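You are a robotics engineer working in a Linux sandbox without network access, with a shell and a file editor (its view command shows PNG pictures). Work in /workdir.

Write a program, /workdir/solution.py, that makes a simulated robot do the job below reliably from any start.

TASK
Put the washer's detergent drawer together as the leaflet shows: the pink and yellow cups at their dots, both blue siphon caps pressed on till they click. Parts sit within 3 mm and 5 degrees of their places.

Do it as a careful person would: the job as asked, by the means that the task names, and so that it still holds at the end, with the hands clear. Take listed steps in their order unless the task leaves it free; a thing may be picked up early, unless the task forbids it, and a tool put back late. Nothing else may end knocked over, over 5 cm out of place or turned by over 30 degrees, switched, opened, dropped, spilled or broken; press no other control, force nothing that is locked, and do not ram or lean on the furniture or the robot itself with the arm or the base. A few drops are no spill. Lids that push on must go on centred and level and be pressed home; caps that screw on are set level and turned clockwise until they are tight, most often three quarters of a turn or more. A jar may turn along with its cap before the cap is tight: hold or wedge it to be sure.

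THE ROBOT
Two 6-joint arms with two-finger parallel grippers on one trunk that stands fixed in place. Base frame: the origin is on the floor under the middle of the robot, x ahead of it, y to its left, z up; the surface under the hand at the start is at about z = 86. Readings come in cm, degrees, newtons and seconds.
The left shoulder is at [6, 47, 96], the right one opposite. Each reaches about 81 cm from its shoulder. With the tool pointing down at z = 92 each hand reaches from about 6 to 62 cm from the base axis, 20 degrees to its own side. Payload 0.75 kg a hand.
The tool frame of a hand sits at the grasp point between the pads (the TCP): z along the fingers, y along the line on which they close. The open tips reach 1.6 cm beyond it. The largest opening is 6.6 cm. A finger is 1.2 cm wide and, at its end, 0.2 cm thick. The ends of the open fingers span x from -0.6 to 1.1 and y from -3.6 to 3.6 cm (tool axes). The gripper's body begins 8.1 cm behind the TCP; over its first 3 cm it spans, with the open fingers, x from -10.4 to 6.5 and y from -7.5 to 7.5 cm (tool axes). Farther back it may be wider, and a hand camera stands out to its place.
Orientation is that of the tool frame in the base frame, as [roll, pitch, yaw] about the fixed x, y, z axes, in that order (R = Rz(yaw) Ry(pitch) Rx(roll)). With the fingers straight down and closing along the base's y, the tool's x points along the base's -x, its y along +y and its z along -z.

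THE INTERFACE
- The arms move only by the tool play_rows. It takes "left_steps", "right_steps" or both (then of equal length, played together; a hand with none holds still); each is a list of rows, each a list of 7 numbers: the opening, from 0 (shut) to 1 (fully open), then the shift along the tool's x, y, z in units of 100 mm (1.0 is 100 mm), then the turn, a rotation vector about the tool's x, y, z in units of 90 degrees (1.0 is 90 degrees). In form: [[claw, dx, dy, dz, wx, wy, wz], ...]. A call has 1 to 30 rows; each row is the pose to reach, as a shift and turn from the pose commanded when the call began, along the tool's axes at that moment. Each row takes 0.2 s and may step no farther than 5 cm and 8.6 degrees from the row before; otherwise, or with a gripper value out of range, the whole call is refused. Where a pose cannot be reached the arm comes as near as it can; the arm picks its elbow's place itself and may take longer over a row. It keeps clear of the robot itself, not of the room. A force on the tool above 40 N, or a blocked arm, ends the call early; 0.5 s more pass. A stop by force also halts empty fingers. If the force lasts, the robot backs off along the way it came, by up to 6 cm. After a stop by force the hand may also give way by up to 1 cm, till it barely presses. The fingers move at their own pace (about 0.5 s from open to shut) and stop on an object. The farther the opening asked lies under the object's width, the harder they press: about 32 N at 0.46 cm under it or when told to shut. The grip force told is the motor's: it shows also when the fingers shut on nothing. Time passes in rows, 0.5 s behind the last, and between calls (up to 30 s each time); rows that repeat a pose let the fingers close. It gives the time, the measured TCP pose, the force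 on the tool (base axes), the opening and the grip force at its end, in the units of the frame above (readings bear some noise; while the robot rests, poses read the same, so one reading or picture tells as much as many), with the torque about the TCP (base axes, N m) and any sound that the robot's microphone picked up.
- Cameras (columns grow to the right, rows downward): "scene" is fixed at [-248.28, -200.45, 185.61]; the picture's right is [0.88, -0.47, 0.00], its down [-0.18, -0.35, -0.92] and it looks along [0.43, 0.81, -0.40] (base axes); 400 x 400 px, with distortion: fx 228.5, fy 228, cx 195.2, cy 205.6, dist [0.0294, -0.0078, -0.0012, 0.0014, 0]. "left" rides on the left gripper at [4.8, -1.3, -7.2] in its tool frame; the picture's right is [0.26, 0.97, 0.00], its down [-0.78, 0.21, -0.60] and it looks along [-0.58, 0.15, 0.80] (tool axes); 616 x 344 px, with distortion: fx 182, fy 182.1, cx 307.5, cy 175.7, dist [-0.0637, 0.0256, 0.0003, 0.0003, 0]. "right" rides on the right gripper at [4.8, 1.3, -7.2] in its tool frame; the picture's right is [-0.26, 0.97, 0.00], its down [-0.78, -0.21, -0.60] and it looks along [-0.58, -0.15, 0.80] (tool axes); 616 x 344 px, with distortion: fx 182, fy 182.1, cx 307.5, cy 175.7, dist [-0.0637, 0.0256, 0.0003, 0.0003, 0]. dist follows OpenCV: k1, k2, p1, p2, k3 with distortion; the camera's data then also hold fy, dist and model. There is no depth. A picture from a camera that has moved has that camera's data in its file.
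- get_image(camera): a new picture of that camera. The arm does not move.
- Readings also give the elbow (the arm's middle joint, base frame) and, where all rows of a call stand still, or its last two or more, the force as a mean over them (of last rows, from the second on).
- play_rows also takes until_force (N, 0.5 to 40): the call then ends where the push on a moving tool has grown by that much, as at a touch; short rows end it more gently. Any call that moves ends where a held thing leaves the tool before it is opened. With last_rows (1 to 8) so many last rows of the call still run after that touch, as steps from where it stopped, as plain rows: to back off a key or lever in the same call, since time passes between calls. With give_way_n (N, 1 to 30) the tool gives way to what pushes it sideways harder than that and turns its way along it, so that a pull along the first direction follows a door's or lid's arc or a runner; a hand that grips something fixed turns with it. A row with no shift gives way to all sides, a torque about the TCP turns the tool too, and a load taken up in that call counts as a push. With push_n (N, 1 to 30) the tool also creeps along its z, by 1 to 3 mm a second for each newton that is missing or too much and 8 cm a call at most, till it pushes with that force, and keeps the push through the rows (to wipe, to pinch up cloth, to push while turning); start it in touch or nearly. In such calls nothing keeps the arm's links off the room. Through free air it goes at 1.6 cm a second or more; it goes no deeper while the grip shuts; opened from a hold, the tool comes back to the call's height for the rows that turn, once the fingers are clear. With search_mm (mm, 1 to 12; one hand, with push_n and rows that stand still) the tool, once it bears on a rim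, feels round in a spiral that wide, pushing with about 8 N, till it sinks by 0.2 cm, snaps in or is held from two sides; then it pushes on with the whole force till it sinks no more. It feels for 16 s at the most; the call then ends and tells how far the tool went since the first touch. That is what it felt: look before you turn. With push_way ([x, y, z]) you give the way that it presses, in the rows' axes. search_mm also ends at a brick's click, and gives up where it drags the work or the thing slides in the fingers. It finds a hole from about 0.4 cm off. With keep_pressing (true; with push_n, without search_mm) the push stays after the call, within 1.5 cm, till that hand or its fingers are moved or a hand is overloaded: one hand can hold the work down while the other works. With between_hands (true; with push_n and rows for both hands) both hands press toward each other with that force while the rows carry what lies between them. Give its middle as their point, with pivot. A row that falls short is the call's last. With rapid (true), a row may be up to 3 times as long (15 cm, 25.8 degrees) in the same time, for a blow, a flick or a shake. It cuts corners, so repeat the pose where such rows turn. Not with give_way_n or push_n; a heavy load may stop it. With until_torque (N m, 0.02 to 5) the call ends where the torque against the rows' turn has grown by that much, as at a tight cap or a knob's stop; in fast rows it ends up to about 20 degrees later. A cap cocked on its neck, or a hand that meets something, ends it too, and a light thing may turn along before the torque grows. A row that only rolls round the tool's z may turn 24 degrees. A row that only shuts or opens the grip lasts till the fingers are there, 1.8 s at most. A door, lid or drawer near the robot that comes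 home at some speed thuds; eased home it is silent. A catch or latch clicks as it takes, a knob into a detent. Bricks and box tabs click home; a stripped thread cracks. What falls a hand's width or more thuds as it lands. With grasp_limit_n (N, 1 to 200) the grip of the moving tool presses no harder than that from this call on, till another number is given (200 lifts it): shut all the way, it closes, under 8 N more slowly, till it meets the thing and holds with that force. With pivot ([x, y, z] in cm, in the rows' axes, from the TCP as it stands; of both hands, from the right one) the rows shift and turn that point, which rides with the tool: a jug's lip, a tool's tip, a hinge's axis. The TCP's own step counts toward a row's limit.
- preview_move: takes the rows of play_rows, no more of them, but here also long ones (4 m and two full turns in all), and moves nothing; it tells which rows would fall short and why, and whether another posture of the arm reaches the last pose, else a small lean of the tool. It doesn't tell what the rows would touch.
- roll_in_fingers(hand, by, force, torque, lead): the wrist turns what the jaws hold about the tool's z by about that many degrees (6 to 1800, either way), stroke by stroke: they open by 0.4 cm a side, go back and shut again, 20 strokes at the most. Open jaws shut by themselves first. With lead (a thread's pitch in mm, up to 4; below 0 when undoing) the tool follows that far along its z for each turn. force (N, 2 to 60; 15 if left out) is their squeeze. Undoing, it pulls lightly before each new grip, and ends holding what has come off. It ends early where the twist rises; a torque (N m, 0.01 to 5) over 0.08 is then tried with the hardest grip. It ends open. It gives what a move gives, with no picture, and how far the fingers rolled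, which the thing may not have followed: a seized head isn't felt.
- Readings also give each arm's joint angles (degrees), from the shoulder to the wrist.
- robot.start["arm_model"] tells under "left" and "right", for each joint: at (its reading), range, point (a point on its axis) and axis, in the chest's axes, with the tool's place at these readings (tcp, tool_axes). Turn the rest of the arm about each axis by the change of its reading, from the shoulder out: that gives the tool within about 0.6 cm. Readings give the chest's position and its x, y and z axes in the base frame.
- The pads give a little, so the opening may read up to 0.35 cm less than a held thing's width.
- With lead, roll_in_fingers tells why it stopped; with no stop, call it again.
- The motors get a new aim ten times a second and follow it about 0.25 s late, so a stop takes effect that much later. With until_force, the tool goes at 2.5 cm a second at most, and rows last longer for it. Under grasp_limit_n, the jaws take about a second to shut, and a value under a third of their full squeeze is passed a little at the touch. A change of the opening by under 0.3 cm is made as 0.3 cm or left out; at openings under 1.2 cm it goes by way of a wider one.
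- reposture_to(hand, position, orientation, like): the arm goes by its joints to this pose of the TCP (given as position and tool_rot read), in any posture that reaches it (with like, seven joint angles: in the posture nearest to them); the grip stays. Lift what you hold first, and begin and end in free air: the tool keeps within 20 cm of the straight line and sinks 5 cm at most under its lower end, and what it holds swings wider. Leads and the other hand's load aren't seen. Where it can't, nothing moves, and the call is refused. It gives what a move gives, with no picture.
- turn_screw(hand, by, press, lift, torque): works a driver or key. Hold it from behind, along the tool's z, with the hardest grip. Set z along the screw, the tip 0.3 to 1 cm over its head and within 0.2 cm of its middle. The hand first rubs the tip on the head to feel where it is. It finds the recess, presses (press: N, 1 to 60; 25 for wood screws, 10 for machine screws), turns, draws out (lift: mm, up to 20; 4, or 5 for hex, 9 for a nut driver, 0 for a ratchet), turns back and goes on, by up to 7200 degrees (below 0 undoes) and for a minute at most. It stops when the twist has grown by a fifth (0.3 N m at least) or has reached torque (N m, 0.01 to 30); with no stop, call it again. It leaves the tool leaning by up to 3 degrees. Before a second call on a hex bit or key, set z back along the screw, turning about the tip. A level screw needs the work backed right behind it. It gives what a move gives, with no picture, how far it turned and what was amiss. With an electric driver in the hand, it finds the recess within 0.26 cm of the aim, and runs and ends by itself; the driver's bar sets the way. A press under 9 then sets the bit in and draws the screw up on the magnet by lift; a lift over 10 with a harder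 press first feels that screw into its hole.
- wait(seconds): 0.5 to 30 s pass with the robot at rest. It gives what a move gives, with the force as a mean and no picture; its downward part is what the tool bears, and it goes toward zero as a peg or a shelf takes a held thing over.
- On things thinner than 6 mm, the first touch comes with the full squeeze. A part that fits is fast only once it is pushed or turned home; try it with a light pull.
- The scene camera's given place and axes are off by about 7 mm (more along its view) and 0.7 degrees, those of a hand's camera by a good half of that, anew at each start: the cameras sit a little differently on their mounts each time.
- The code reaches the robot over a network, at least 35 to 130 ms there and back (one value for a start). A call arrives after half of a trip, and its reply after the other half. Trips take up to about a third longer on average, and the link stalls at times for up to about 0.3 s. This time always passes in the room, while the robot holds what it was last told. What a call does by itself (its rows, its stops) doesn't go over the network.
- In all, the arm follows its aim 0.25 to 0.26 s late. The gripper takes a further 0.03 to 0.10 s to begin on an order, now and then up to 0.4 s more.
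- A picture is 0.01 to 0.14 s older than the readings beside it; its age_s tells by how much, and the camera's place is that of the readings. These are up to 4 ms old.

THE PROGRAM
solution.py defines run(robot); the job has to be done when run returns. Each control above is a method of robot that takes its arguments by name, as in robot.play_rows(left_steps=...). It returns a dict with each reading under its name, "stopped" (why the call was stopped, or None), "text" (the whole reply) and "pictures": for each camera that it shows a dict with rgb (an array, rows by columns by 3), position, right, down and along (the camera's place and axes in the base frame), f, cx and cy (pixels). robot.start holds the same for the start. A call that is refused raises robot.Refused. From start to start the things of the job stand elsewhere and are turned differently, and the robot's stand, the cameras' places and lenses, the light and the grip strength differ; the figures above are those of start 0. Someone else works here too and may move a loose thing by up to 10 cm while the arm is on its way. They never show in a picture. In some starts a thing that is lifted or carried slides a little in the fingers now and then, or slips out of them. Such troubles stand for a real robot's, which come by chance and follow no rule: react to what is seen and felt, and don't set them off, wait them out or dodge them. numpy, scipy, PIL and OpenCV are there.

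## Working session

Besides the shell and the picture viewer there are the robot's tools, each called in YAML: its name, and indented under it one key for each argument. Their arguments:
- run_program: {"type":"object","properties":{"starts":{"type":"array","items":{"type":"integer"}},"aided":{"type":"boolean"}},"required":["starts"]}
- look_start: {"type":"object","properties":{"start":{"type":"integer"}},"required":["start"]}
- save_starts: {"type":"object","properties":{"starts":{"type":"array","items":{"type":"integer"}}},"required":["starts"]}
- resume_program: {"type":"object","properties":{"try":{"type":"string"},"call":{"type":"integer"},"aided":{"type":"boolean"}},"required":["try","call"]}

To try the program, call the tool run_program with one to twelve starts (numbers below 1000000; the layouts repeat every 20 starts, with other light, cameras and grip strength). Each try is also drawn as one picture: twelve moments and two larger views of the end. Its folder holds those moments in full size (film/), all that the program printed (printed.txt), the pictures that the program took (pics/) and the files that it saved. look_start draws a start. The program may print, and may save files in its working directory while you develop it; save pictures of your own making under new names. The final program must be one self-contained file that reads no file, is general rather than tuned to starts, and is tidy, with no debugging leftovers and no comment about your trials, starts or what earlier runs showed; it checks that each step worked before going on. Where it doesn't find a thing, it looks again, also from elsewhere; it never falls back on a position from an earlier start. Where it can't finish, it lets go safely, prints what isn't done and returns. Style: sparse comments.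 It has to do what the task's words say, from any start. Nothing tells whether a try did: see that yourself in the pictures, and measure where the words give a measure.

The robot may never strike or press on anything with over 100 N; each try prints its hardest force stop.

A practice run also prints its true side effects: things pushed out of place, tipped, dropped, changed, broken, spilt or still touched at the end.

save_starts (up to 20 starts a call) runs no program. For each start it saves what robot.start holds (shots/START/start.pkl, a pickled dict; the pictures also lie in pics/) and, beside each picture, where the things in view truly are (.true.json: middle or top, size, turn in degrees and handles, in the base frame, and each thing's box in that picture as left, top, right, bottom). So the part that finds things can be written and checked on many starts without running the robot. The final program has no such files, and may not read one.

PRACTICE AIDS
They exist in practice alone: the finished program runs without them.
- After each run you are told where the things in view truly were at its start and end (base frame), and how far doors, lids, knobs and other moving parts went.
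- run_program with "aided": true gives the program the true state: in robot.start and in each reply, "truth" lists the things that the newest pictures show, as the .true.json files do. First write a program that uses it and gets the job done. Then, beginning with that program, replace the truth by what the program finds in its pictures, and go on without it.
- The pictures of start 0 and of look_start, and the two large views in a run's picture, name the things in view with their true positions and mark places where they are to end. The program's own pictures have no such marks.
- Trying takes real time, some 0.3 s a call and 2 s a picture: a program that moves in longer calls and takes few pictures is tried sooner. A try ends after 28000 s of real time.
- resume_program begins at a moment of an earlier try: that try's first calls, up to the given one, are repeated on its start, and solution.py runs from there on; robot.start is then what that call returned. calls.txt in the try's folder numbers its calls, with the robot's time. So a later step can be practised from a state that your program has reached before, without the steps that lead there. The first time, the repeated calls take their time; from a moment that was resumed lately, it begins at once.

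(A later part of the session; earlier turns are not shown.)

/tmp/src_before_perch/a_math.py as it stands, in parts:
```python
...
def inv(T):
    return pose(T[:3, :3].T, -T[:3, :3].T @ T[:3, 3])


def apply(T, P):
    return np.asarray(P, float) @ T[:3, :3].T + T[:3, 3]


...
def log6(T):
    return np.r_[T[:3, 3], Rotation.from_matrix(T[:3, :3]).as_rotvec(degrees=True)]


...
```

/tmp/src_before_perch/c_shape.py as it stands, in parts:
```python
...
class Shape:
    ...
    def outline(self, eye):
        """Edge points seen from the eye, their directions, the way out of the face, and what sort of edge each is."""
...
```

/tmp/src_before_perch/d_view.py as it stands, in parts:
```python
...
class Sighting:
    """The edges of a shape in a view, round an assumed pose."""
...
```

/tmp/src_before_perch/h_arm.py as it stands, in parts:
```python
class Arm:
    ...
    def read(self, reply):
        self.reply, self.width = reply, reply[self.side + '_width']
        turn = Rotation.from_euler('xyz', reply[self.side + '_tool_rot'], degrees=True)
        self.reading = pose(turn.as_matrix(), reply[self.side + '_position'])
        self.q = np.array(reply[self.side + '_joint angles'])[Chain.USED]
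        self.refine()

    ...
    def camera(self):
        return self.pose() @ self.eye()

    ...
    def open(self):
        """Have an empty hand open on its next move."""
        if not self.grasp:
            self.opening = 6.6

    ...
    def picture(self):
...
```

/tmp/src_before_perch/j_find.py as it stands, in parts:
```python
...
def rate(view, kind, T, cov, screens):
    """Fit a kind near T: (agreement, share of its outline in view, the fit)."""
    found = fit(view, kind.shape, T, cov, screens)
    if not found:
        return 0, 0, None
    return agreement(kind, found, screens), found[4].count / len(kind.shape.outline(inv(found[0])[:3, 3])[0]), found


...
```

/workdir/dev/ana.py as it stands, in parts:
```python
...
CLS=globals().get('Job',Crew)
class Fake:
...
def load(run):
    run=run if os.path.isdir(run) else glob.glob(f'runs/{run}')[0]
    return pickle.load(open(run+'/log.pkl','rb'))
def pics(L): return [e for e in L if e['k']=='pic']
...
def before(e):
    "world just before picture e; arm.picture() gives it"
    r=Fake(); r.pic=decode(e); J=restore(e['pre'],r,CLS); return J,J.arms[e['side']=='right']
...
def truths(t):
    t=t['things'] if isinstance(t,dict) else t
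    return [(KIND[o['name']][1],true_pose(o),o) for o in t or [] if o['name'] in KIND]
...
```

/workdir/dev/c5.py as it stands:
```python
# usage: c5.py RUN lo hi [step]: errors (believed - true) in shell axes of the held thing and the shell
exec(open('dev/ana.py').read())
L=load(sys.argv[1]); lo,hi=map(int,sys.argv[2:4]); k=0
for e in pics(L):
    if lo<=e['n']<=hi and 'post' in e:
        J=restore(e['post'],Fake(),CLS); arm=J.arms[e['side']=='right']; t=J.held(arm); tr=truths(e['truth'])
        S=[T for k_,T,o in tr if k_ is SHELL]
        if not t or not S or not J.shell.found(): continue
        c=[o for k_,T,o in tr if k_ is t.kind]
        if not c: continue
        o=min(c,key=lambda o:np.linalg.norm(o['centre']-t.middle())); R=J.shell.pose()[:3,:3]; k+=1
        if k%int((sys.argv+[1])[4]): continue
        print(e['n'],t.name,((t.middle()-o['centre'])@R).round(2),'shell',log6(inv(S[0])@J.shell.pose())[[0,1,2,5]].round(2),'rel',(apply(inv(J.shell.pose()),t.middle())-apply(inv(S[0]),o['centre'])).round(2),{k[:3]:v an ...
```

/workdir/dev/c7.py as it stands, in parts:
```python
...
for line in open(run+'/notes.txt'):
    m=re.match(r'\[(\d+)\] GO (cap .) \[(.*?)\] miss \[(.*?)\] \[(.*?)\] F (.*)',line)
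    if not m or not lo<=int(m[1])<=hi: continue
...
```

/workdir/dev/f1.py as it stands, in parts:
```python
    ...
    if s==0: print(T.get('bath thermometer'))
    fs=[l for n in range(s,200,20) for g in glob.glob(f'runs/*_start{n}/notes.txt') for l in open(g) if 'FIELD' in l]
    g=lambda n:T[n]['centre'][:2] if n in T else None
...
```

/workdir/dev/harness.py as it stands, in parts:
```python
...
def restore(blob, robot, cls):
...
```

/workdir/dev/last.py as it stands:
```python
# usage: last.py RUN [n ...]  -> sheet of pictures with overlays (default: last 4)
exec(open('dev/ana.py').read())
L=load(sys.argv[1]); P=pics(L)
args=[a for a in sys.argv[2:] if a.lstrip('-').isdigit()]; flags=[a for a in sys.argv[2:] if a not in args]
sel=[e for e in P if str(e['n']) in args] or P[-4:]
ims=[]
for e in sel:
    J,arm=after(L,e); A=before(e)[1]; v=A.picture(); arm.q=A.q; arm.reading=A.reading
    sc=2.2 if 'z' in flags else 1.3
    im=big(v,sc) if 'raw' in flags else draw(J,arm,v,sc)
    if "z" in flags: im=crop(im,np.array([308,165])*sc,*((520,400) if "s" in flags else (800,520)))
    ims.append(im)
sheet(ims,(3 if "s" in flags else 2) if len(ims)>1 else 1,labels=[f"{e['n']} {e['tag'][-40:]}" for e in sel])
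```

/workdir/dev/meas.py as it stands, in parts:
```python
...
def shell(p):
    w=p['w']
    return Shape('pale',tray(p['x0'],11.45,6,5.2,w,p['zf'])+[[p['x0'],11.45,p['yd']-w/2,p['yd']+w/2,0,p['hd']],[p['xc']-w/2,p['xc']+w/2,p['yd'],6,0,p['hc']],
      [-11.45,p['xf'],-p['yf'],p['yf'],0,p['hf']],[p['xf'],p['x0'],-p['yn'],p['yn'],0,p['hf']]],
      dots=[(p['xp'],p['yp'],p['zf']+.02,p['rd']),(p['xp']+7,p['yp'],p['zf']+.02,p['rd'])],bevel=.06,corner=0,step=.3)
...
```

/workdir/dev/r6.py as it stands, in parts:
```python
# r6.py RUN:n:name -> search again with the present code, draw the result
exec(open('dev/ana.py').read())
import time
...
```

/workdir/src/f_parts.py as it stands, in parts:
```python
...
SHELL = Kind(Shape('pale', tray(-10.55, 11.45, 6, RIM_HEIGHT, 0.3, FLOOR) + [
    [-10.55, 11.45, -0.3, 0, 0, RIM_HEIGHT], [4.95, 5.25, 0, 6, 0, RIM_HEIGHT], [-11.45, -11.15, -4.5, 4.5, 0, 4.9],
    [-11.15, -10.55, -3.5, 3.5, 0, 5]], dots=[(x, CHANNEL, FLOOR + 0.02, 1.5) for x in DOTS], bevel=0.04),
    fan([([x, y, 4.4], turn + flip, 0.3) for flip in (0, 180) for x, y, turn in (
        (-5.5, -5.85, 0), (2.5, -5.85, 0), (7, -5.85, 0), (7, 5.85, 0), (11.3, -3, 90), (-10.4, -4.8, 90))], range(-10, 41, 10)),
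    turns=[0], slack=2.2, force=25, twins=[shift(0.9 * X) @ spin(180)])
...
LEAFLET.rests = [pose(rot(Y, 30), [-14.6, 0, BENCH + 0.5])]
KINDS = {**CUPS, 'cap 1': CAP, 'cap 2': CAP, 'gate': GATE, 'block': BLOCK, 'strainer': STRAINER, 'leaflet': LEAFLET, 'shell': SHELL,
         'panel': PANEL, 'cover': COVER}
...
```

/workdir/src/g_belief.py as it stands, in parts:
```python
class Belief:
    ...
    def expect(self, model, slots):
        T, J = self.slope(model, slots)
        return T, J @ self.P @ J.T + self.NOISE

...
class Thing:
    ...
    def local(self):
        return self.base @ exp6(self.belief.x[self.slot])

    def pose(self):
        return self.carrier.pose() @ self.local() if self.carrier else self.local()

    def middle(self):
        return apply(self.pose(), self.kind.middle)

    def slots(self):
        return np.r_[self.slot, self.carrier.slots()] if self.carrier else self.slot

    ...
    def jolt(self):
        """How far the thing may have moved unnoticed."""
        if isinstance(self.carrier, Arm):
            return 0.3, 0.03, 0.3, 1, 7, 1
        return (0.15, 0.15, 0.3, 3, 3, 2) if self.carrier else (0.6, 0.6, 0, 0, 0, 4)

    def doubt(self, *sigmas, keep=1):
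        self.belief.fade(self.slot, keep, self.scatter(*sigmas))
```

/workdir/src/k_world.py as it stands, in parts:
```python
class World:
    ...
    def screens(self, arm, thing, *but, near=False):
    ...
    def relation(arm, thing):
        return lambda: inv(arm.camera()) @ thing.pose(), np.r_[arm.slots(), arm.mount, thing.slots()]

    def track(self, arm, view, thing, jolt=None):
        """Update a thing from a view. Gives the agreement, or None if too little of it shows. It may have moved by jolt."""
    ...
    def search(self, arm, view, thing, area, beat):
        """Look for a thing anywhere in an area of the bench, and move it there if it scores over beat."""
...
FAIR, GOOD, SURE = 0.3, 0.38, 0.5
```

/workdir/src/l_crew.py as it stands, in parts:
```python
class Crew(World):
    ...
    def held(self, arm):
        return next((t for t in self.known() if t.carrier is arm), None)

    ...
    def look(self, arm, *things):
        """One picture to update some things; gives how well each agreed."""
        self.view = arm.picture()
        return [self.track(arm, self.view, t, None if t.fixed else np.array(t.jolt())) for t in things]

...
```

```bash
cd /workdir && export OMP_NUM_THREADS=1; python dev/c5.py 029_start80 305 322; echo; python dev/c5.py 029_start77 251 360 2; python dev/last.py 029_start77 253 263 291 356 358 362 z s
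```

```text
305 gate [-0.47  0.21  0.14] shell [-0.5   0.04 -0.01 -1.1 ] rel [0.07 0.16 0.15] {'she': None, 'gat': 0.75}
307 gate [-0.4   0.03 -0.31] shell [-0.59  0.01 -0.   -1.02] rel [ 0.24  0.02 -0.3 ] {'she': 0.39, 'gat': 0.73}
309 gate [-0.42 -0.05 -0.27] shell [-1.07  0.03 -0.   -0.69] rel [ 0.67 -0.07 -0.26] {'she': 0.66, 'gat': 0.74}
311 gate [-0.4  -0.02 -0.22] shell [-1.13  0.03 -0.   -0.75] rel [ 0.75 -0.05 -0.21] {'she': 0.6, 'gat': 0.71}
313 gate [-0.33 -0.08 -0.2 ] shell [-0.93 -0.03  0.   -0.66] rel [ 0.62 -0.05 -0.2 ] {'she': 0.59, 'gat': 0.71}
315 gate [-0.36 -0.08 -0.17] shell [-0.98 -0.03  0.   -0.79] rel [ 0.65 -0.05 -0.17] {'she': 0.63, 'gat': 0.71}
317 gate [-0.38 -0.   -0.1 ] shell [-0.98  0.07  0.   -0.79] rel [ 0.63 -0.08 -0.1 ] {'she': None, 'gat': 0.7}
319 gate [-0.48  0.02 -0.05] shell [-1.01  0.02  0.   -0.77] rel [ 0.56 -0.01 -0.05] {'she': 0.56, 'gat': 0.69}
321 gate [-0.56 -0.06 -0.27] shell [-1.26  0.08  0.   -0.42] rel [ 0.71 -0.13 -0.26] {'she': 0.57, 'gat': 0.61}

253 gate [ 0.43 -0.19 -0.15] shell [ 0.54 -0.24  0.    0.79] rel [-0.15  0.09 -0.15] {'she': 0.69, 'gat': 0.66}
257 gate [ 0.42 -0.2  -0.09] shell [ 0.39 -0.25  0.    0.65] rel [ 0.    0.08 -0.09] {'she': None, 'gat': 0.68}
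261 gate [ 0.38 -0.2  -0.08] shell [ 0.42 -0.17  0.    0.77] rel [-0.08 -0.   -0.08] {'she': None, 'gat': 0.66}
265 gate [ 0.48 -0.24 -0.02] shell [ 0.42 -0.21  0.    0.64] rel [ 0.04  0.01 -0.02] {'she': None, 'gat': 0.69}
269 gate [ 0.39 -0.31 -0.13] shell [ 0.66 -0.16  0.    1.06] rel [-0.31 -0.12 -0.13] {'she': None, 'gat': 0.68}
273 gate [ 0.33 -0.26 -0.16] shell [ 0.71 -0.24  0.    1.05] rel [-0.43  0.01 -0.17] {'she': None, 'gat': 0.65}
277 gate [ 0.33 -0.19 -0.26] shell [ 0.67 -0.24  0.01  0.99] rel [-0.39  0.1  -0.26] {'she': None, 'gat': 0.65}
281 gate [ 0.26 -0.27 -0.17] shell [ 0.62 -0.24  0.01  1.1 ] rel [-0.41  0.01 -0.17] {'she': None, 'gat': 0.61}
285 gate [ 0.24 -0.29 -0.22] shell [ 0.59 -0.23  0.    1.15] rel [-0.4  -0.02 -0.23] {'she': None, 'gat': 0.63}
289 gate [ 0.21 -0.28 -0.17] shell [ 0.64 -0.22  0.    1.26] rel [-0.49 -0.02 -0.17] {'she': None, 'gat': 0.62}
293 gate [ 0.36 -0.28 -0.05] shell [ 0.41 -0.11  0.    1.21] rel [-0.12 -0.13 -0.06] {'she': None, 'gat': 0.67}
297 gate [ 0.3  -0.29 -0.14] shell [ 0.58 -0.09  0.01  1.03] rel [-0.33 -0.16 -0.14] {'she': None, 'gat': 0.68}
301 gate [ 0.19 -0.3  -0.29] shell [ 0.86 -0.34  0.    0.42] rel [-0.69  0.07 -0.3 ] {'she': None, 'gat': 0.64}
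306 gate [ 0.29 -0.33 -0.17] shell [ 0.92 -0.28  0.    0.73] rel [-0.66 -0.02 -0.17] {'she': None}
309 gate [ 0.27 -0.32 -0.08] shell [ 0.92 -0.28  0.    0.73] rel [-0.68 -0.01 -0.08] {'she': None, 'gat': 0.7}
313 gate [ 0.28 -0.3  -0.17] shell [ 0.71 -0.27  0.01  0.94] rel [-0.48  0.   -0.17] {'she': None, 'gat': 0.72}
317 gate [ 0.25 -0.27 -0.06] shell [ 0.69 -0.25  0.01  0.85] rel [-0.49  0.01 -0.06] {'she': None, 'gat': 0.75}
321 gate [ 0.26 -0.27 -0.07] shell [ 0.49 -0.1   0.01  1.69] rel [-0.32 -0.13 -0.07] {'she': None, 'gat': 0.76}
325 gate [ 0.33 -0.27 -0.03] shell [ 0.57 -0.1   0.01  1.93] rel [-0.33 -0.11 -0.03] {'she': None, 'gat': 0.73}
329 gate [ 0.25 -0.28 -0.09] shell [ 0.67 -0.25  0.01  1.18] rel [-0.48  0.01 -0.09] {'she': None, 'gat': 0.78}
334 gate [ 0.18 -0.37 -0.02] shell [ 0.66 -0.18  0.01  1.44] rel [-0.54 -0.14 -0.02] {'she': None, 'gat': 0.7}
338 gate [ 0.29 -0.41 -0.11] shell [ 0.55 -0.16  0.    1.15] rel [-0.32 -0.21 -0.11] {'she': None, 'gat': 0.7}
342 gate [ 0.24 -0.31 -0.06] shell [ 0.58 -0.26  0.    0.59] rel [-0.37 -0.02 -0.07] {'she': None, 'gat': 0.72}
346 gate [ 0.17 -0.37 -0.11] shell [ 0.69 -0.36  0.    0.53] rel [-0.55  0.02 -0.11] {'she': None, 'gat': 0.72}
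350 gate [ 0.04 -0.35 -0.18] shell [ 0.82 -0.29  0.    0.69] rel [-0.81 -0.04 -0.18] {'she': None, 'gat': 0.72}
354 gate [ 0.03 -0.38 -0.1 ] shell [ 0.75 -0.36  0.01  1.45] rel [-0.78  0.02 -0.1 ] {'she': None, 'gat': 0.78}
358 gate [-0.11 -0.32 -0.08] shell [ 0.77 -0.41  0.01  2.02] rel [-0.97  0.14 -0.08] {'she': 0.62, 'gat': 0.6}
```

View /workdir/dev/v.png

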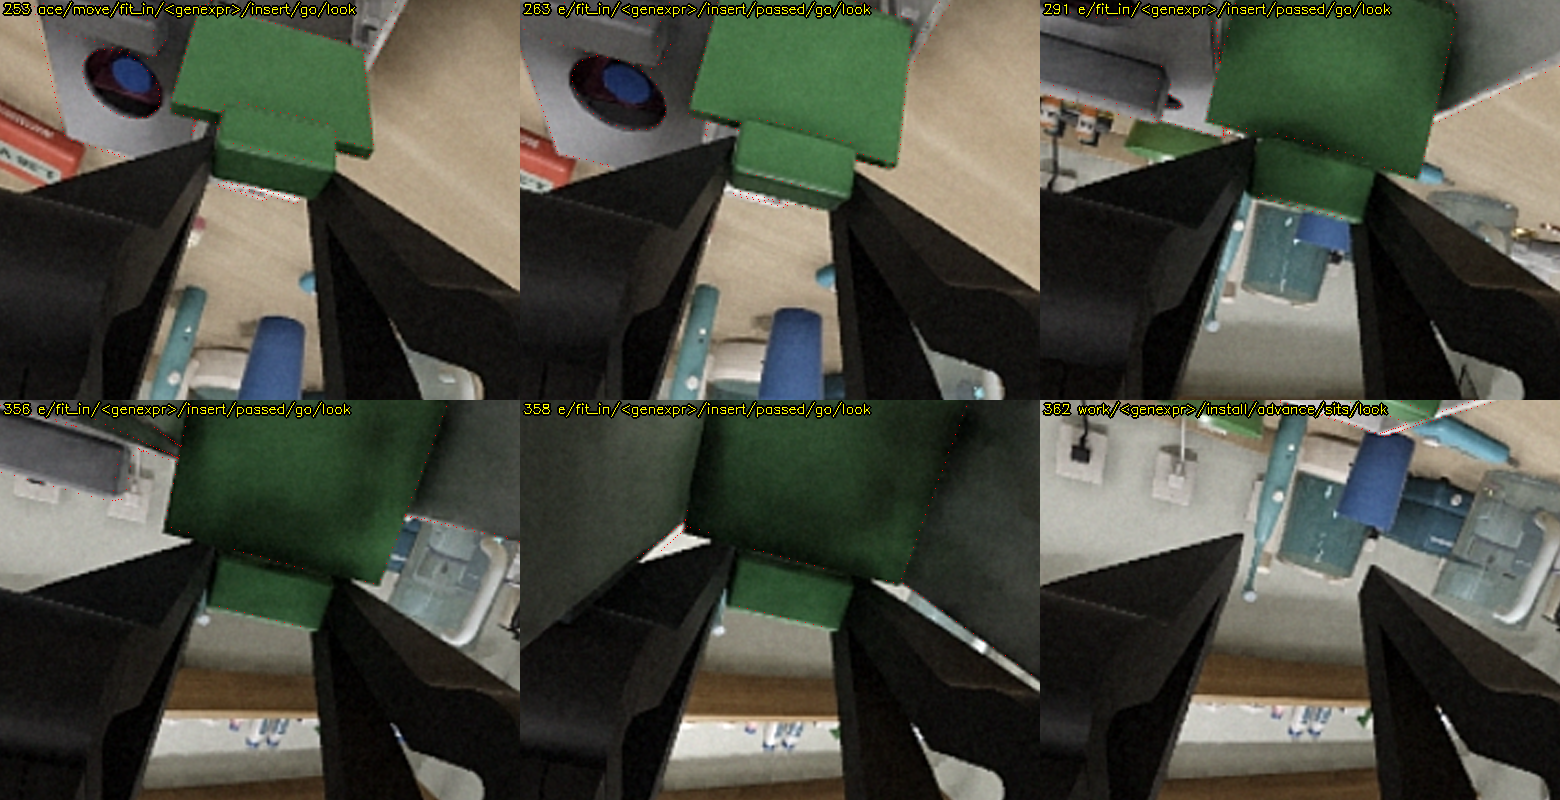

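```bash
cd /workdir && cat > dev/g1.py <<'E'
# rail inserts: relative x error by grasp
exec(open('dev/ana.py').read())
import re
rows=[]
for run in sorted(sum([glob.glob(f'runs/{g}') for g in sys.argv[1:]],[])):
    if not os.path.exists(run+'/log.pkl'): continue
    L=load(run); P={e['n']:e for e in pics(L)}
    N=[l for l in open(run+'/notes.txt') if re.search(r'\] GO (gate|strainer)',l)]
    for i,l in enumerate(N):
        if '[3.97' not in l: continue
        n=int(l[1:l.index(']')]); e=P[n]
        try: J=restore(e['post'],Fake(),CLS)
        except Exception as x: continue
        arm=J.arms[e['side']=='right']; t=J.held(arm)
        tr=[x for m in sorted(P) if n-12<m<=n for x in truths(P[m]['truth'])]
        S=[T for k_,T,o in tr if k_ is SHELL]; c=[o for k_,T,o in truths(e['truth']) if k_ is t.kind]
        if not S or not c: continue
        rel=apply(inv(J.shell.pose()),t.middle())-apply(inv(S[-1]),c[0]['centre'])
        f=lambda l:[float(x) for x in re.search(r'miss \[(.*?)\]',l).group(1).split()]
        miss=f(l); nx=f(N[i+1]) if i+1<len(N) and '[2 0 0]' in N[i+1] else None
        tilt=np.degrees(np.arccos(-arm.pose()[2,2])); look=(arm.camera()[:3,2]@J.shell.pose()[:3,:3]); cam=apply(inv(J.shell.pose()),arm.camera()[:3,3])-t.local()[:3,3]*0-apply(inv(J.shell.pose()),t.pose()[:3,3])
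        rows.append((t.name,arm.grasp.width,arm.grasp.tilt,run[5:],n,round(tilt),cam.round(0),round(rel[0],2),miss[0],nx and nx[0],nx and nx[2]))
pickle.dump(rows,open('/tmp/g1.pkl','wb'))
for name in('gate','strainer'):
  for w in(1.4,2.8):
    for lo,hi in((-90,-1),(0,12),(13,22),(23,32),(33,90)):
        R=[r for r in rows if r[0]==name and r[1]==w and lo<=(r[5] if r[2]>=0 else -r[5])<=hi]
        if R: print(name,w,lo,hi,len(R),'ok',sum(r[10] is not None and r[10]<1 for r in R),'rel',' '.join(f"{r[7]:+.1f}{'' if r[10] is not None and r[10]<1 else '!'}" for r in R),'miss rms %.2f'%np.sqrt(np.mean([r[8]**2 for r in R])))
E
export OMP_NUM_THREADS=1; python dev/g1.py '019_*' '020_*' '025_*' '027_*' '029_*'
```

```text
gate 1.4 -90 -1 6 ok 1 rel -0.1! -0.2! -0.2! -0.2! -0.3! -0.3 miss rms 0.13
gate 1.4 0 12 2 ok 2 rel -0.0 +0.1 miss rms 0.04
gate 1.4 13 22 6 ok 6 rel -0.2 -0.1 -0.1 +0.0 -0.0 -0.0 miss rms 0.13
gate 1.4 23 32 7 ok 5 rel -0.1 +0.1 -0.0 -0.0! -0.1! -0.1 -0.2 miss rms 0.07
gate 1.4 33 90 2 ok 1 rel +0.1! +0.4 miss rms 0.40
gate 2.8 0 12 5 ok 5 rel +0.1 +0.0 -0.1 +0.1 +0.1 miss rms 0.08
gate 2.8 13 22 10 ok 9 rel +0.1 +0.0 +0.1 +0.1 +0.1 -0.1 -0.1! +0.1 +0.6 +0.0 miss rms 0.15
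gate 2.8 23 32 11 ok 10 rel +0.1 +0.1 -0.1 -0.1 +0.0 +0.1 +0.1! -0.0 -0.1 +0.1 +0.0 miss rms 0.19
gate 2.8 33 90 16 ok 12 rel +0.0 -0.1 +0.1 +0.1 +0.2 -0.1 +0.1 -0.1 -0.4! -0.5 -0.5! -0.5 -0.5! -0.4! -0.8 +0.1 miss rms 0.16
strainer 1.4 -90 -1 4 ok 3 rel -0.1 +0.2 +0.2! +0.1 miss rms 0.11
strainer 1.4 0 12 7 ok 7 rel +0.0 -0.0 -0.1 +0.0 -0.0 +0.0 +0.0 miss rms 0.06
strainer 1.4 13 22 3 ok 3 rel +0.0 +0.0 -0.0 miss rms 0.09
strainer 1.4 23 32 3 ok 2 rel -0.1! -0.0 +0.1 miss rms 0.18
strainer 1.4 33 90 4 ok 4 rel -0.0 -0.0 -0.0 +0.0 miss rms 0.10
strainer 2.8 -90 -1 2 ok 2 rel +2.1 -2.7 miss rms 0.02
strainer 2.8 0 12 4 ok 4 rel +0.0 -0.0 -0.0 +0.1 miss rms 0.05
strainer 2.8 13 22 4 ok 4 rel +0.1 -0.0 -0.0 -0.1 miss rms 0.11
strainer 2.8 23 32 10 ok 7 rel -0.1 +0.0 -0.0 +0.1! +0.1! +0.2! +0.2 -0.0 +0.0 +0.0 miss rms 0.24
strainer 2.8 33 90 17 ok 13 rel +0.1 -0.2! -0.2 -0.0 -0.0 +0.1! -0.1! +0.1 -0.1 -0.1 +0.1 -0.2 -0.0 -0.0 -0.0 +0.0! +0.0 miss rms 0.16
```

```bash
cd /workdir && cat > dev/g2.py <<'E'
# g2.py RUN lo hi : per picture, free fits of shell and cover: x error against truth via the held part
exec(open('dev/ana.py').read())
L=load(sys.argv[1]); lo,hi=map(int,sys.argv[2:4]); S=None
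for e in pics(L):
    tr=truths(e['truth']); S=([T for k_,T,o in tr if k_ is SHELL] or [S])[0]
    if lo<=e['n']<=hi and 'post' in e:
        J,arm=before(e); v=arm.picture(); t=J.held(arm); out=''
        sig=lambda: np.sqrt(J.belief.expect(lambda: inv(J.shell.pose())@arm.pose(), np.r_[arm.slots(),J.shell.slots()])[1].diagonal())
        for th in (J.shell,J.things['cover']):
            rel=J.relation(arm,th); T,cov=J.belief.expect(*rel); sc=J.screens(arm,th,near=True)
            s=Sighting(v,th.kind.shape,T,sc); s0,sh,f=rate(v,th.kind,T,cov,sc)
            out+=f" | {th.name} n {s.count}/{len(th.kind.shape.outline(inv(T)[:3,3])[0])} sc {s0:.2f} sig {np.sqrt(cov[0,0]):.2f}"
            if f: out+=f" d {log6(inv(T)@f[0])[:3].round(2)}"
        print(e['n'],e['tag'][-14:],out,'covloc',J.things['cover'].local()[:3,3].round(2))
E
export OMP_NUM_THREADS=1; python dev/g2.py 029_start80 288 322; python dev/last.py 029_start80 304 307 309 311 z; sed -n 1,102p src/g_belief.py
```

```text
289 passed/go/look  | shell n 188/766 sc 0.59 sig 0.15 d [0.   0.01 0.03] | cover n 153/245 sc 0.60 sig 0.06 d [-0.02 -0.   -0.01] covloc [0.67 0.03 2.82]
292 ts/expect/look  | shell n 258/775 sc 0.66 sig 0.20 d [-0.13  0.19 -0.03] | cover n 197/250 sc 0.54 sig 0.23 d [-0.28  0.24  0.16] covloc [-2.65  2.85  4.5 ]
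293 ance/sits/look  | shell n 255/775 sc 0.67 sig 0.08 d [-0.    0.02  0.03] | cover n 197/250 sc 0.54 sig 0.15 d [-0.2   0.06  0.22] covloc [-2.65  2.85  4.5 ]
295 ke/expect/look  | shell n 419/888 sc 0.47 sig 0.29 d [ 0.09  0.16 -0.22] | cover n 61/261 sc 0.84 sig 0.27 d [-0.07  0.21  0.  ] covloc [-2.75  2.85  4.5 ]
297 ke/expect/look  | shell n 303/877 sc 0.41 sig 0.20 d [-0.14  0.05 -0.13] | cover n 31/249 sc 0.73 sig 0.20 d [-0.09  0.33 -0.06] covloc [-2.75  2.85  4.5 ]
299 move/take/look  | shell n 262/877 sc 0.40 sig 0.18 d [-0.15  0.1  -0.05] | cover n 9/242 sc 0.00 sig 0.18 covloc [-2.75  2.85  4.5 ]
302 lace/move/look  | shell n 161/877 sc 0.44 sig 0.20 d [-0.3   0.1  -0.11] | cover n 67/249 sc 0.73 sig 0.20 d [-0.16  0.27 -0.04] covloc [-2.75  2.85  4.5 ]
304 in/expect/look  | shell n 115/775 sc 0.39 sig 0.29 d [-0.08  0.21  0.34] | cover n 148/308 sc 0.51 sig 0.27 d [0.04 0.18 0.11] covloc [-2.75  2.85  4.5 ]
305 ve/fit_in/look  | shell n 115/775 sc 0.62 sig 0.29 d [-0.29  0.2   0.26] | cover n 148/308 sc 0.51 sig 0.27 d [0.04 0.18 0.11] covloc [-2.75  2.85  4.5 ]
307 insert/go/look  | shell n 128/774 sc 0.39 sig 0.28 d [-0.2   0.24  0.47] | cover n 145/308 sc 0.51 sig 0.26 d [0.03 0.17 0.29] covloc [-2.75  2.85  4.5 ]
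309 insert/go/look  | shell n 127/774 sc 0.59 sig 0.10 d [-0.15  0.   -0.07] | cover n 145/308 sc 0.38 sig 0.12 d [-0.07 -0.07 -0.09] covloc [-2.75  2.85  4.5 ]
311 insert/go/look  | shell n 133/773 sc 0.61 sig 0.16 d [-0.04  0.06  0.02] | cover n 144/308 sc 0.39 sig 0.16 d [ 0.32 -0.03 -0.04] covloc [-2.75  2.85  4.5 ]
313 insert/go/look  | shell n 124/774 sc 0.63 sig 0.11 d [-0.    0.01  0.07] | cover n 145/308 sc 0.38 sig 0.09 d [ 0.08 -0.02  0.01] covloc [-2.62  2.81  4.49]
315 passed/go/look  | shell n 119/770 sc 0.62 sig 0.15 d [ 0.01  0.   -0.02] | cover n 144/308 sc 0.39 sig 0.14 d [-0.01  0.08 -0.06] covloc [-2.58  2.79  4.47]
317 passed/go/look  | shell n 107/772 sc 0.67 sig 0.24 d [-0.08  0.06  0.13] | cover n 148/308 sc 0.54 sig 0.22 d [0.34 0.11 0.  ] covloc [-2.57  2.79  4.47]
319 passed/go/look  | shell n 127/770 sc 0.60 sig 0.17 d [-0.01 -0.    0.16] | cover n 126/297 sc 0.57 sig 0.15 d [0.44 0.02 0.07] covloc [-2.57  2.79  4.46]
321 passed/go/look  | shell n 136/758 sc 0.56 sig 0.18 d [0.05 0.08 0.14] | cover n 100/291 sc 0.60 sig 0.17 d [ 0.68  0.08 -0.  ] covloc [-2.57  2.79  4.46]


class Belief:
    """One Kalman filter over the arms' errors and the poses of all things."""
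    NOISE = spread(0.02, 0.02, 0.02, 0.15, 0.15, 0.15)

    def __init__(self):
        self.x, self.P = np.zeros(0), np.zeros((0, 0))

    def slot(self, cov):
        self.x, self.P = np.r_[self.x, np.zeros(len(cov))], block_diag(self.P, cov)
        return np.arange(len(self.x) - len(cov), len(self.x))

    def fade(self, slot, keep, cov):
        self.x[slot] *= keep
        self.P[slot] *= keep
        self.P[:, slot] *= keep
        self.P[np.ix_(slot, slot)] += cov

    def slope(self, model, slots):
        T, J = model(), np.zeros((6, len(self.x)))
        for k in np.unique(slots):
            self.x[k] += 1e-3
            J[:, k] = log6(inv(T) @ model()) / 1e-3
            self.x[k] -= 1e-3
        return T, J

    def expect(self, model, slots):
        T, J = self.slope(model, slots)
        return T, J @ self.P @ J.T + self.NOISE

    def absorb(self, model, slots, T, H, pull):
        before = self.x.copy()
        for _ in range(2):
            now, J = self.slope(model, slots)
            gain = self.P @ J.T @ np.linalg.inv(np.eye(6) + H @ (J @ self.P @ J.T + self.NOISE))
            self.x = before + gain @ (pull - H @ (log6(inv(T) @ now) - J @ (self.x - before)))
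        self.P = self.P - gain @ H @ J @ self.P
        self.P = (self.P + self.P.T) / 2


class Thing:
    """A part whose pose is held relative to its carrier: the bench (None), a hand or another thing."""

    def __init__(self, name, kind, belief):
        self.name, self.kind, self.belief = name, kind, belief
        self.slot = belief.slot(np.eye(6))
        self.base = self.carrier = self.last = None
        self.score = self.lead = 0  # lead: evidence against its look-alike pose
        self.sided = self.fallen = self.perched = self.fixed = False

    def found(self):
        return self.base is not None and (not isinstance(self.carrier, Thing) or self.carrier.found())

    def upset(self):
        """From now on, reckon with its having fallen over."""
        self.fallen = self.kind is not SHELL

    def forget(self):
        self.last = self.kind.settled(self.pose())
        self.base, self.carrier, self.score, self.lead, self.sided = None, None, 0, 0, False

    def local(self):
        return self.base @ exp6(self.belief.x[self.slot])

    def pose(self):
        return self.carrier.pose() @ self.local() if self.carrier else self.local()

    def middle(self):
        return apply(self.pose(), self.kind.middle)

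    def slots(self):
        return np.r_[self.slot, self.carrier.slots()] if self.carrier else self.slot

    def put(self, local, carrier, *sigmas):
        self.base, self.carrier, self.perched = local, carrier, False
        self.doubt(*sigmas, keep=0)

    def rest(self, T, far, turned, firm=True):
        level = self.kind.settled(T)
        lean, rise = tipped(T @ inv(level @ self.kind.nearest(level, T))), apply(T - level, self.kind.middle)[2]
        if self.fallen and self.kind.leans and (lean > 4 or rise > 0.7):
            self.put(T, None, far, far, 0.6, 6, 6, turned)
        else:
            self.put(level, None, far, far, *((0.03, 2, 2) if self.fallen else (0.03, 0.15, 0.15) if firm else (0.6, 2, 2)), turned)

    def scatter(self, *sigmas):
        """Covariance of the pose from deviations along the carrier's axes, turning about the pads or its own middle."""
        R, t = self.base[:3, :3], self.base[:3, 3]
        lever = t - PAD if isinstance(self.carrier, Arm) else -R @ self.kind.middle
        A = block_diag(R.T, R.T)
        A[:3, 3:] = R.T @ np.radians(np.cross(np.eye(3), lever).T)
        return A @ spread(*sigmas) @ A.T

    def jolt(self):
        """How far the thing may have moved unnoticed."""
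        if isinstance(self.carrier, Arm):
            return 0.3, 0.03, 0.3, 1, 7, 1
        return (0.15, 0.15, 0.3, 3, 3, 2) if self.carrier else (0.6, 0.6, 0, 0, 0, 4)

    def doubt(self, *sigmas, keep=1):
        self.belief.fade(self.slot, keep, self.scatter(*sigmas))
```

View /workdir/dev/v.png

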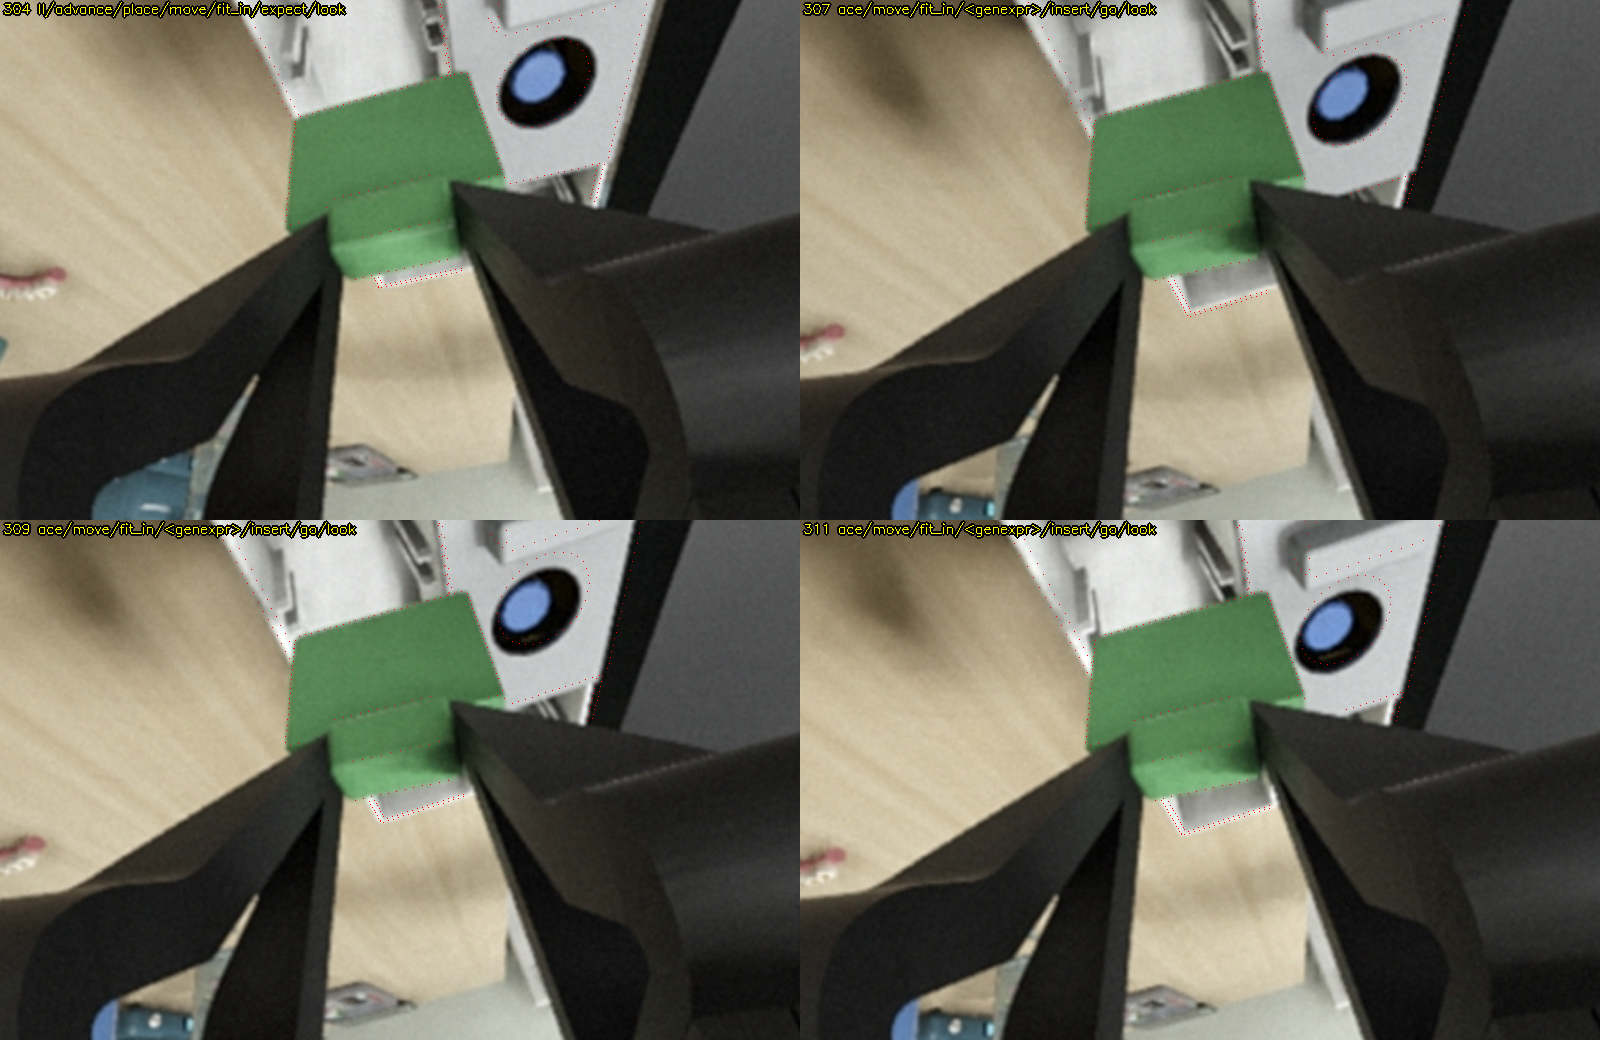

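```bash
cd /workdir && cat > dev/g3.py <<'E'
# replay rail inserts with tracking variants: error of the held part's x in the shell frame
exec(open('dev/ana.py').read())
def V0(J,arm,t): J.look(arm,J.shell,t); J.track(arm,J.view,J.things['cover'])
def V1(J,arm,t): J.look(arm,J.things['cover'],J.shell,t)
def V2(J,arm,t):
    s=J.look(arm,J.things['cover'],t)[0]
    if not s or s<SURE: J.track(arm,J.view,J.shell,np.array(J.shell.jolt()))
VS=[globals()[v] for v in sys.argv[1].split(',')]
for run in sorted(sum([glob.glob(f'runs/{g}') for g in sys.argv[2:]],[])):
    if not os.path.exists(run+'/log.pkl'): continue
    L=load(run); seqs=[]; S=None; cur=None
    for e in L:
        if e['k']=='pic':
            S=([T for k_,T,o in truths(e['truth']) if k_ is SHELL] or [S])[0]; e['S']=S
            if cur is not None:
                if '/insert' in e['tag']: cur.append(e)
                else: cur=None
        if e['k']=='mark' and e['name'] in('above gate','above strainer','above panel'): cur=[]; seqs.append(cur)
    for seq in seqs:
        if not seq: continue
        res=[]
        for V in VS:
            J,arm=before(seq[0]); t=J.held(arm); E=[]
            if 'cover' not in J.done: break
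            for k,e in enumerate(seq[:16]):
                A=before(e)[1]; arm.robot.pic=A.robot.pic; arm.q,arm.reading,arm.travelled,arm.width=A.q,A.reading,A.travelled,A.width
                if k and 'passed' in e['tag']: J.shell.doubt(0.1,0.1,0,0,0,0.7); t.doubt(0.04,0.01,0.04,0.3,1,0.3)
                if '/go/' not in e['tag']: t.doubt(*np.multiply(0.6,t.jolt())); J.shell.doubt(0.2,0.2,0,0,0,1)
                V(J,arm,t)
                c=[o for k_,T,o in truths(e['truth']) if k_ is t.kind]
                p=apply(inv(J.shell.pose()),t.middle())
                if c and p[2]>6.3: E.append((p-apply(inv(e['S']),c[0]['centre']))[:2])
            if E: res.append(np.array(E))
        if len(res)==len(VS): print(run[5:],t.name,arm.grasp.width,arm.grasp.tilt,len(res[0]),*['%.2f %.2f %.2f'%(np.sqrt((r[:,0]**2).mean()),np.abs(r[:,0]).max(),np.abs(r[:,1]).max()) for r in res],flush=True)
E
export OMP_NUM_THREADS=1; (timeout 560 python dev/g3.py V0,V1,V2 '029_*' '025_*' > /tmp/ga.txt 2>&1 &) ; timeout 560 python dev/g3.py V0,V1,V2 '027_*' '020_*' > /tmp/gb.txt 2>&1; sleep 5; cat > dev/g3s.py <<'E'
import sys,numpy as np
R=[l.split() for f in sys.argv[1:] for l in open(f) if l[:1]=='0']
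for n in('gate','strainer','panel'):
    A=np.array([[float(x) for x in r[5:]] for r in R if r[1]==n])
    print(n,len(A),'median',np.median(A,0).round(2),'mean',np.minimum(A,1).mean(0).round(3))
for r in R:
    if max(float(x) for x in r[6::3])>0.38: print(*r)
E
python dev/g3s.py /tmp/ga.txt /tmp/gb.txt; tail -n2 /tmp/ga.txt /tmp/gb.txt
```

```text
gate 0 median nan mean nan
strainer 0 median nan mean nan
panel 0 median nan mean nan
==> /tmp/ga.txt <==
  File "harness", line 58, in wrapped
IndexError: list index out of range

==> /tmp/gb.txt <==
  File "harness", line 58, in wrapped
IndexError: list index out of range
numpy/_core/fromnumeric.py:3860: RuntimeWarning: Mean of empty slice.
  return _methods._mean(a, axis=axis, dtype=dtype,
numpy/_core/_methods.py:144: RuntimeWarning: invalid value encountered in scalar divide
  ret = ret.dtype.type(ret / rcount)
/workdir/dev/g3s.py:5: RuntimeWarning: Mean of empty slice.
  print(n,len(A),'median',np.median(A,0).round(2),'mean',np.minimum(A,1).mean(0).round(3))
```

```bash
cd /workdir && sed -i "2a Crew.look=_look\ndef note(*a): pass" dev/g3.py && export OMP_NUM_THREADS=1; (timeout 560 python dev/g3.py V0,V1,V2 '029_*' '025_*' > /tmp/ga.txt 2>&1 &) ; timeout 560 python dev/g3.py V0,V1,V2 '027_*' '020_*' > /tmp/gb.txt 2>&1; sleep 5; python dev/g3s.py /tmp/ga.txt /tmp/gb.txt; tail -qn1 /tmp/ga.txt /tmp/gb.txt
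```

```text
gate 42 median [0.1  0.14 0.11 0.09 0.12 0.1  0.08 0.12 0.13] mean [0.117 0.16  0.151 0.114 0.164 0.137 0.107 0.152 0.141]
strainer 41 median [0.05 0.08 0.11 0.05 0.08 0.12 0.09 0.13 0.13] mean [0.084 0.117 0.138 0.083 0.115 0.137 0.13  0.169 0.162]
panel 41 median [0.09 0.13 0.16 0.09 0.13 0.18 0.1  0.14 0.18] mean [0.135 0.178 0.222 0.131 0.193 0.223 0.137 0.178 0.238]
025_start55 panel 1.4 0 6 0.04 0.07 0.15 0.23 0.55 0.15 0.04 0.07 0.20
025_start63 strainer 2.8 30 6 0.04 0.06 0.09 0.04 0.06 0.09 1.52 2.66 0.19
025_start63 panel 1.4 25 4 2.05 2.20 0.08 1.96 2.15 0.20 2.05 2.17 0.18
029_start77 gate 2.8 30 16 0.11 0.23 0.17 0.25 0.44 0.13 0.25 0.42 0.12
029_start77 gate 2.8 30 15 0.40 0.56 0.19 0.34 0.57 0.21 0.38 0.57 0.19
029_start80 gate 2.8 20 6 0.53 0.68 0.17 0.13 0.17 0.07 0.10 0.13 0.11
029_start85 panel 1.4 35 16 0.78 1.18 2.33 0.42 1.41 1.82 0.66 1.00 2.31
020_start43 strainer 2.8 -20 6 2.26 2.45 0.35 2.37 2.46 0.35 2.39 2.49 0.29
027_start59 gate 2.8 25 6 0.10 0.16 0.26 0.23 0.53 0.26 0.23 0.54 0.26
027_start64 gate 1.4 45 10 0.20 0.36 0.51 0.34 0.68 0.46 0.08 0.14 0.39
027_start70 panel 1.4 -5 3 0.14 0.18 0.15 0.33 0.53 0.15 0.14 0.15 0.14
029_start95 panel 1.4 35 5 0.15 0.16 0.23 0.15 0.16 0.24 0.15 0.16 0.24
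027_start72 panel 1.4 0 4 0.12 0.19 0.35 0.06 0.09 0.33 0.09 0.16 0.39
```

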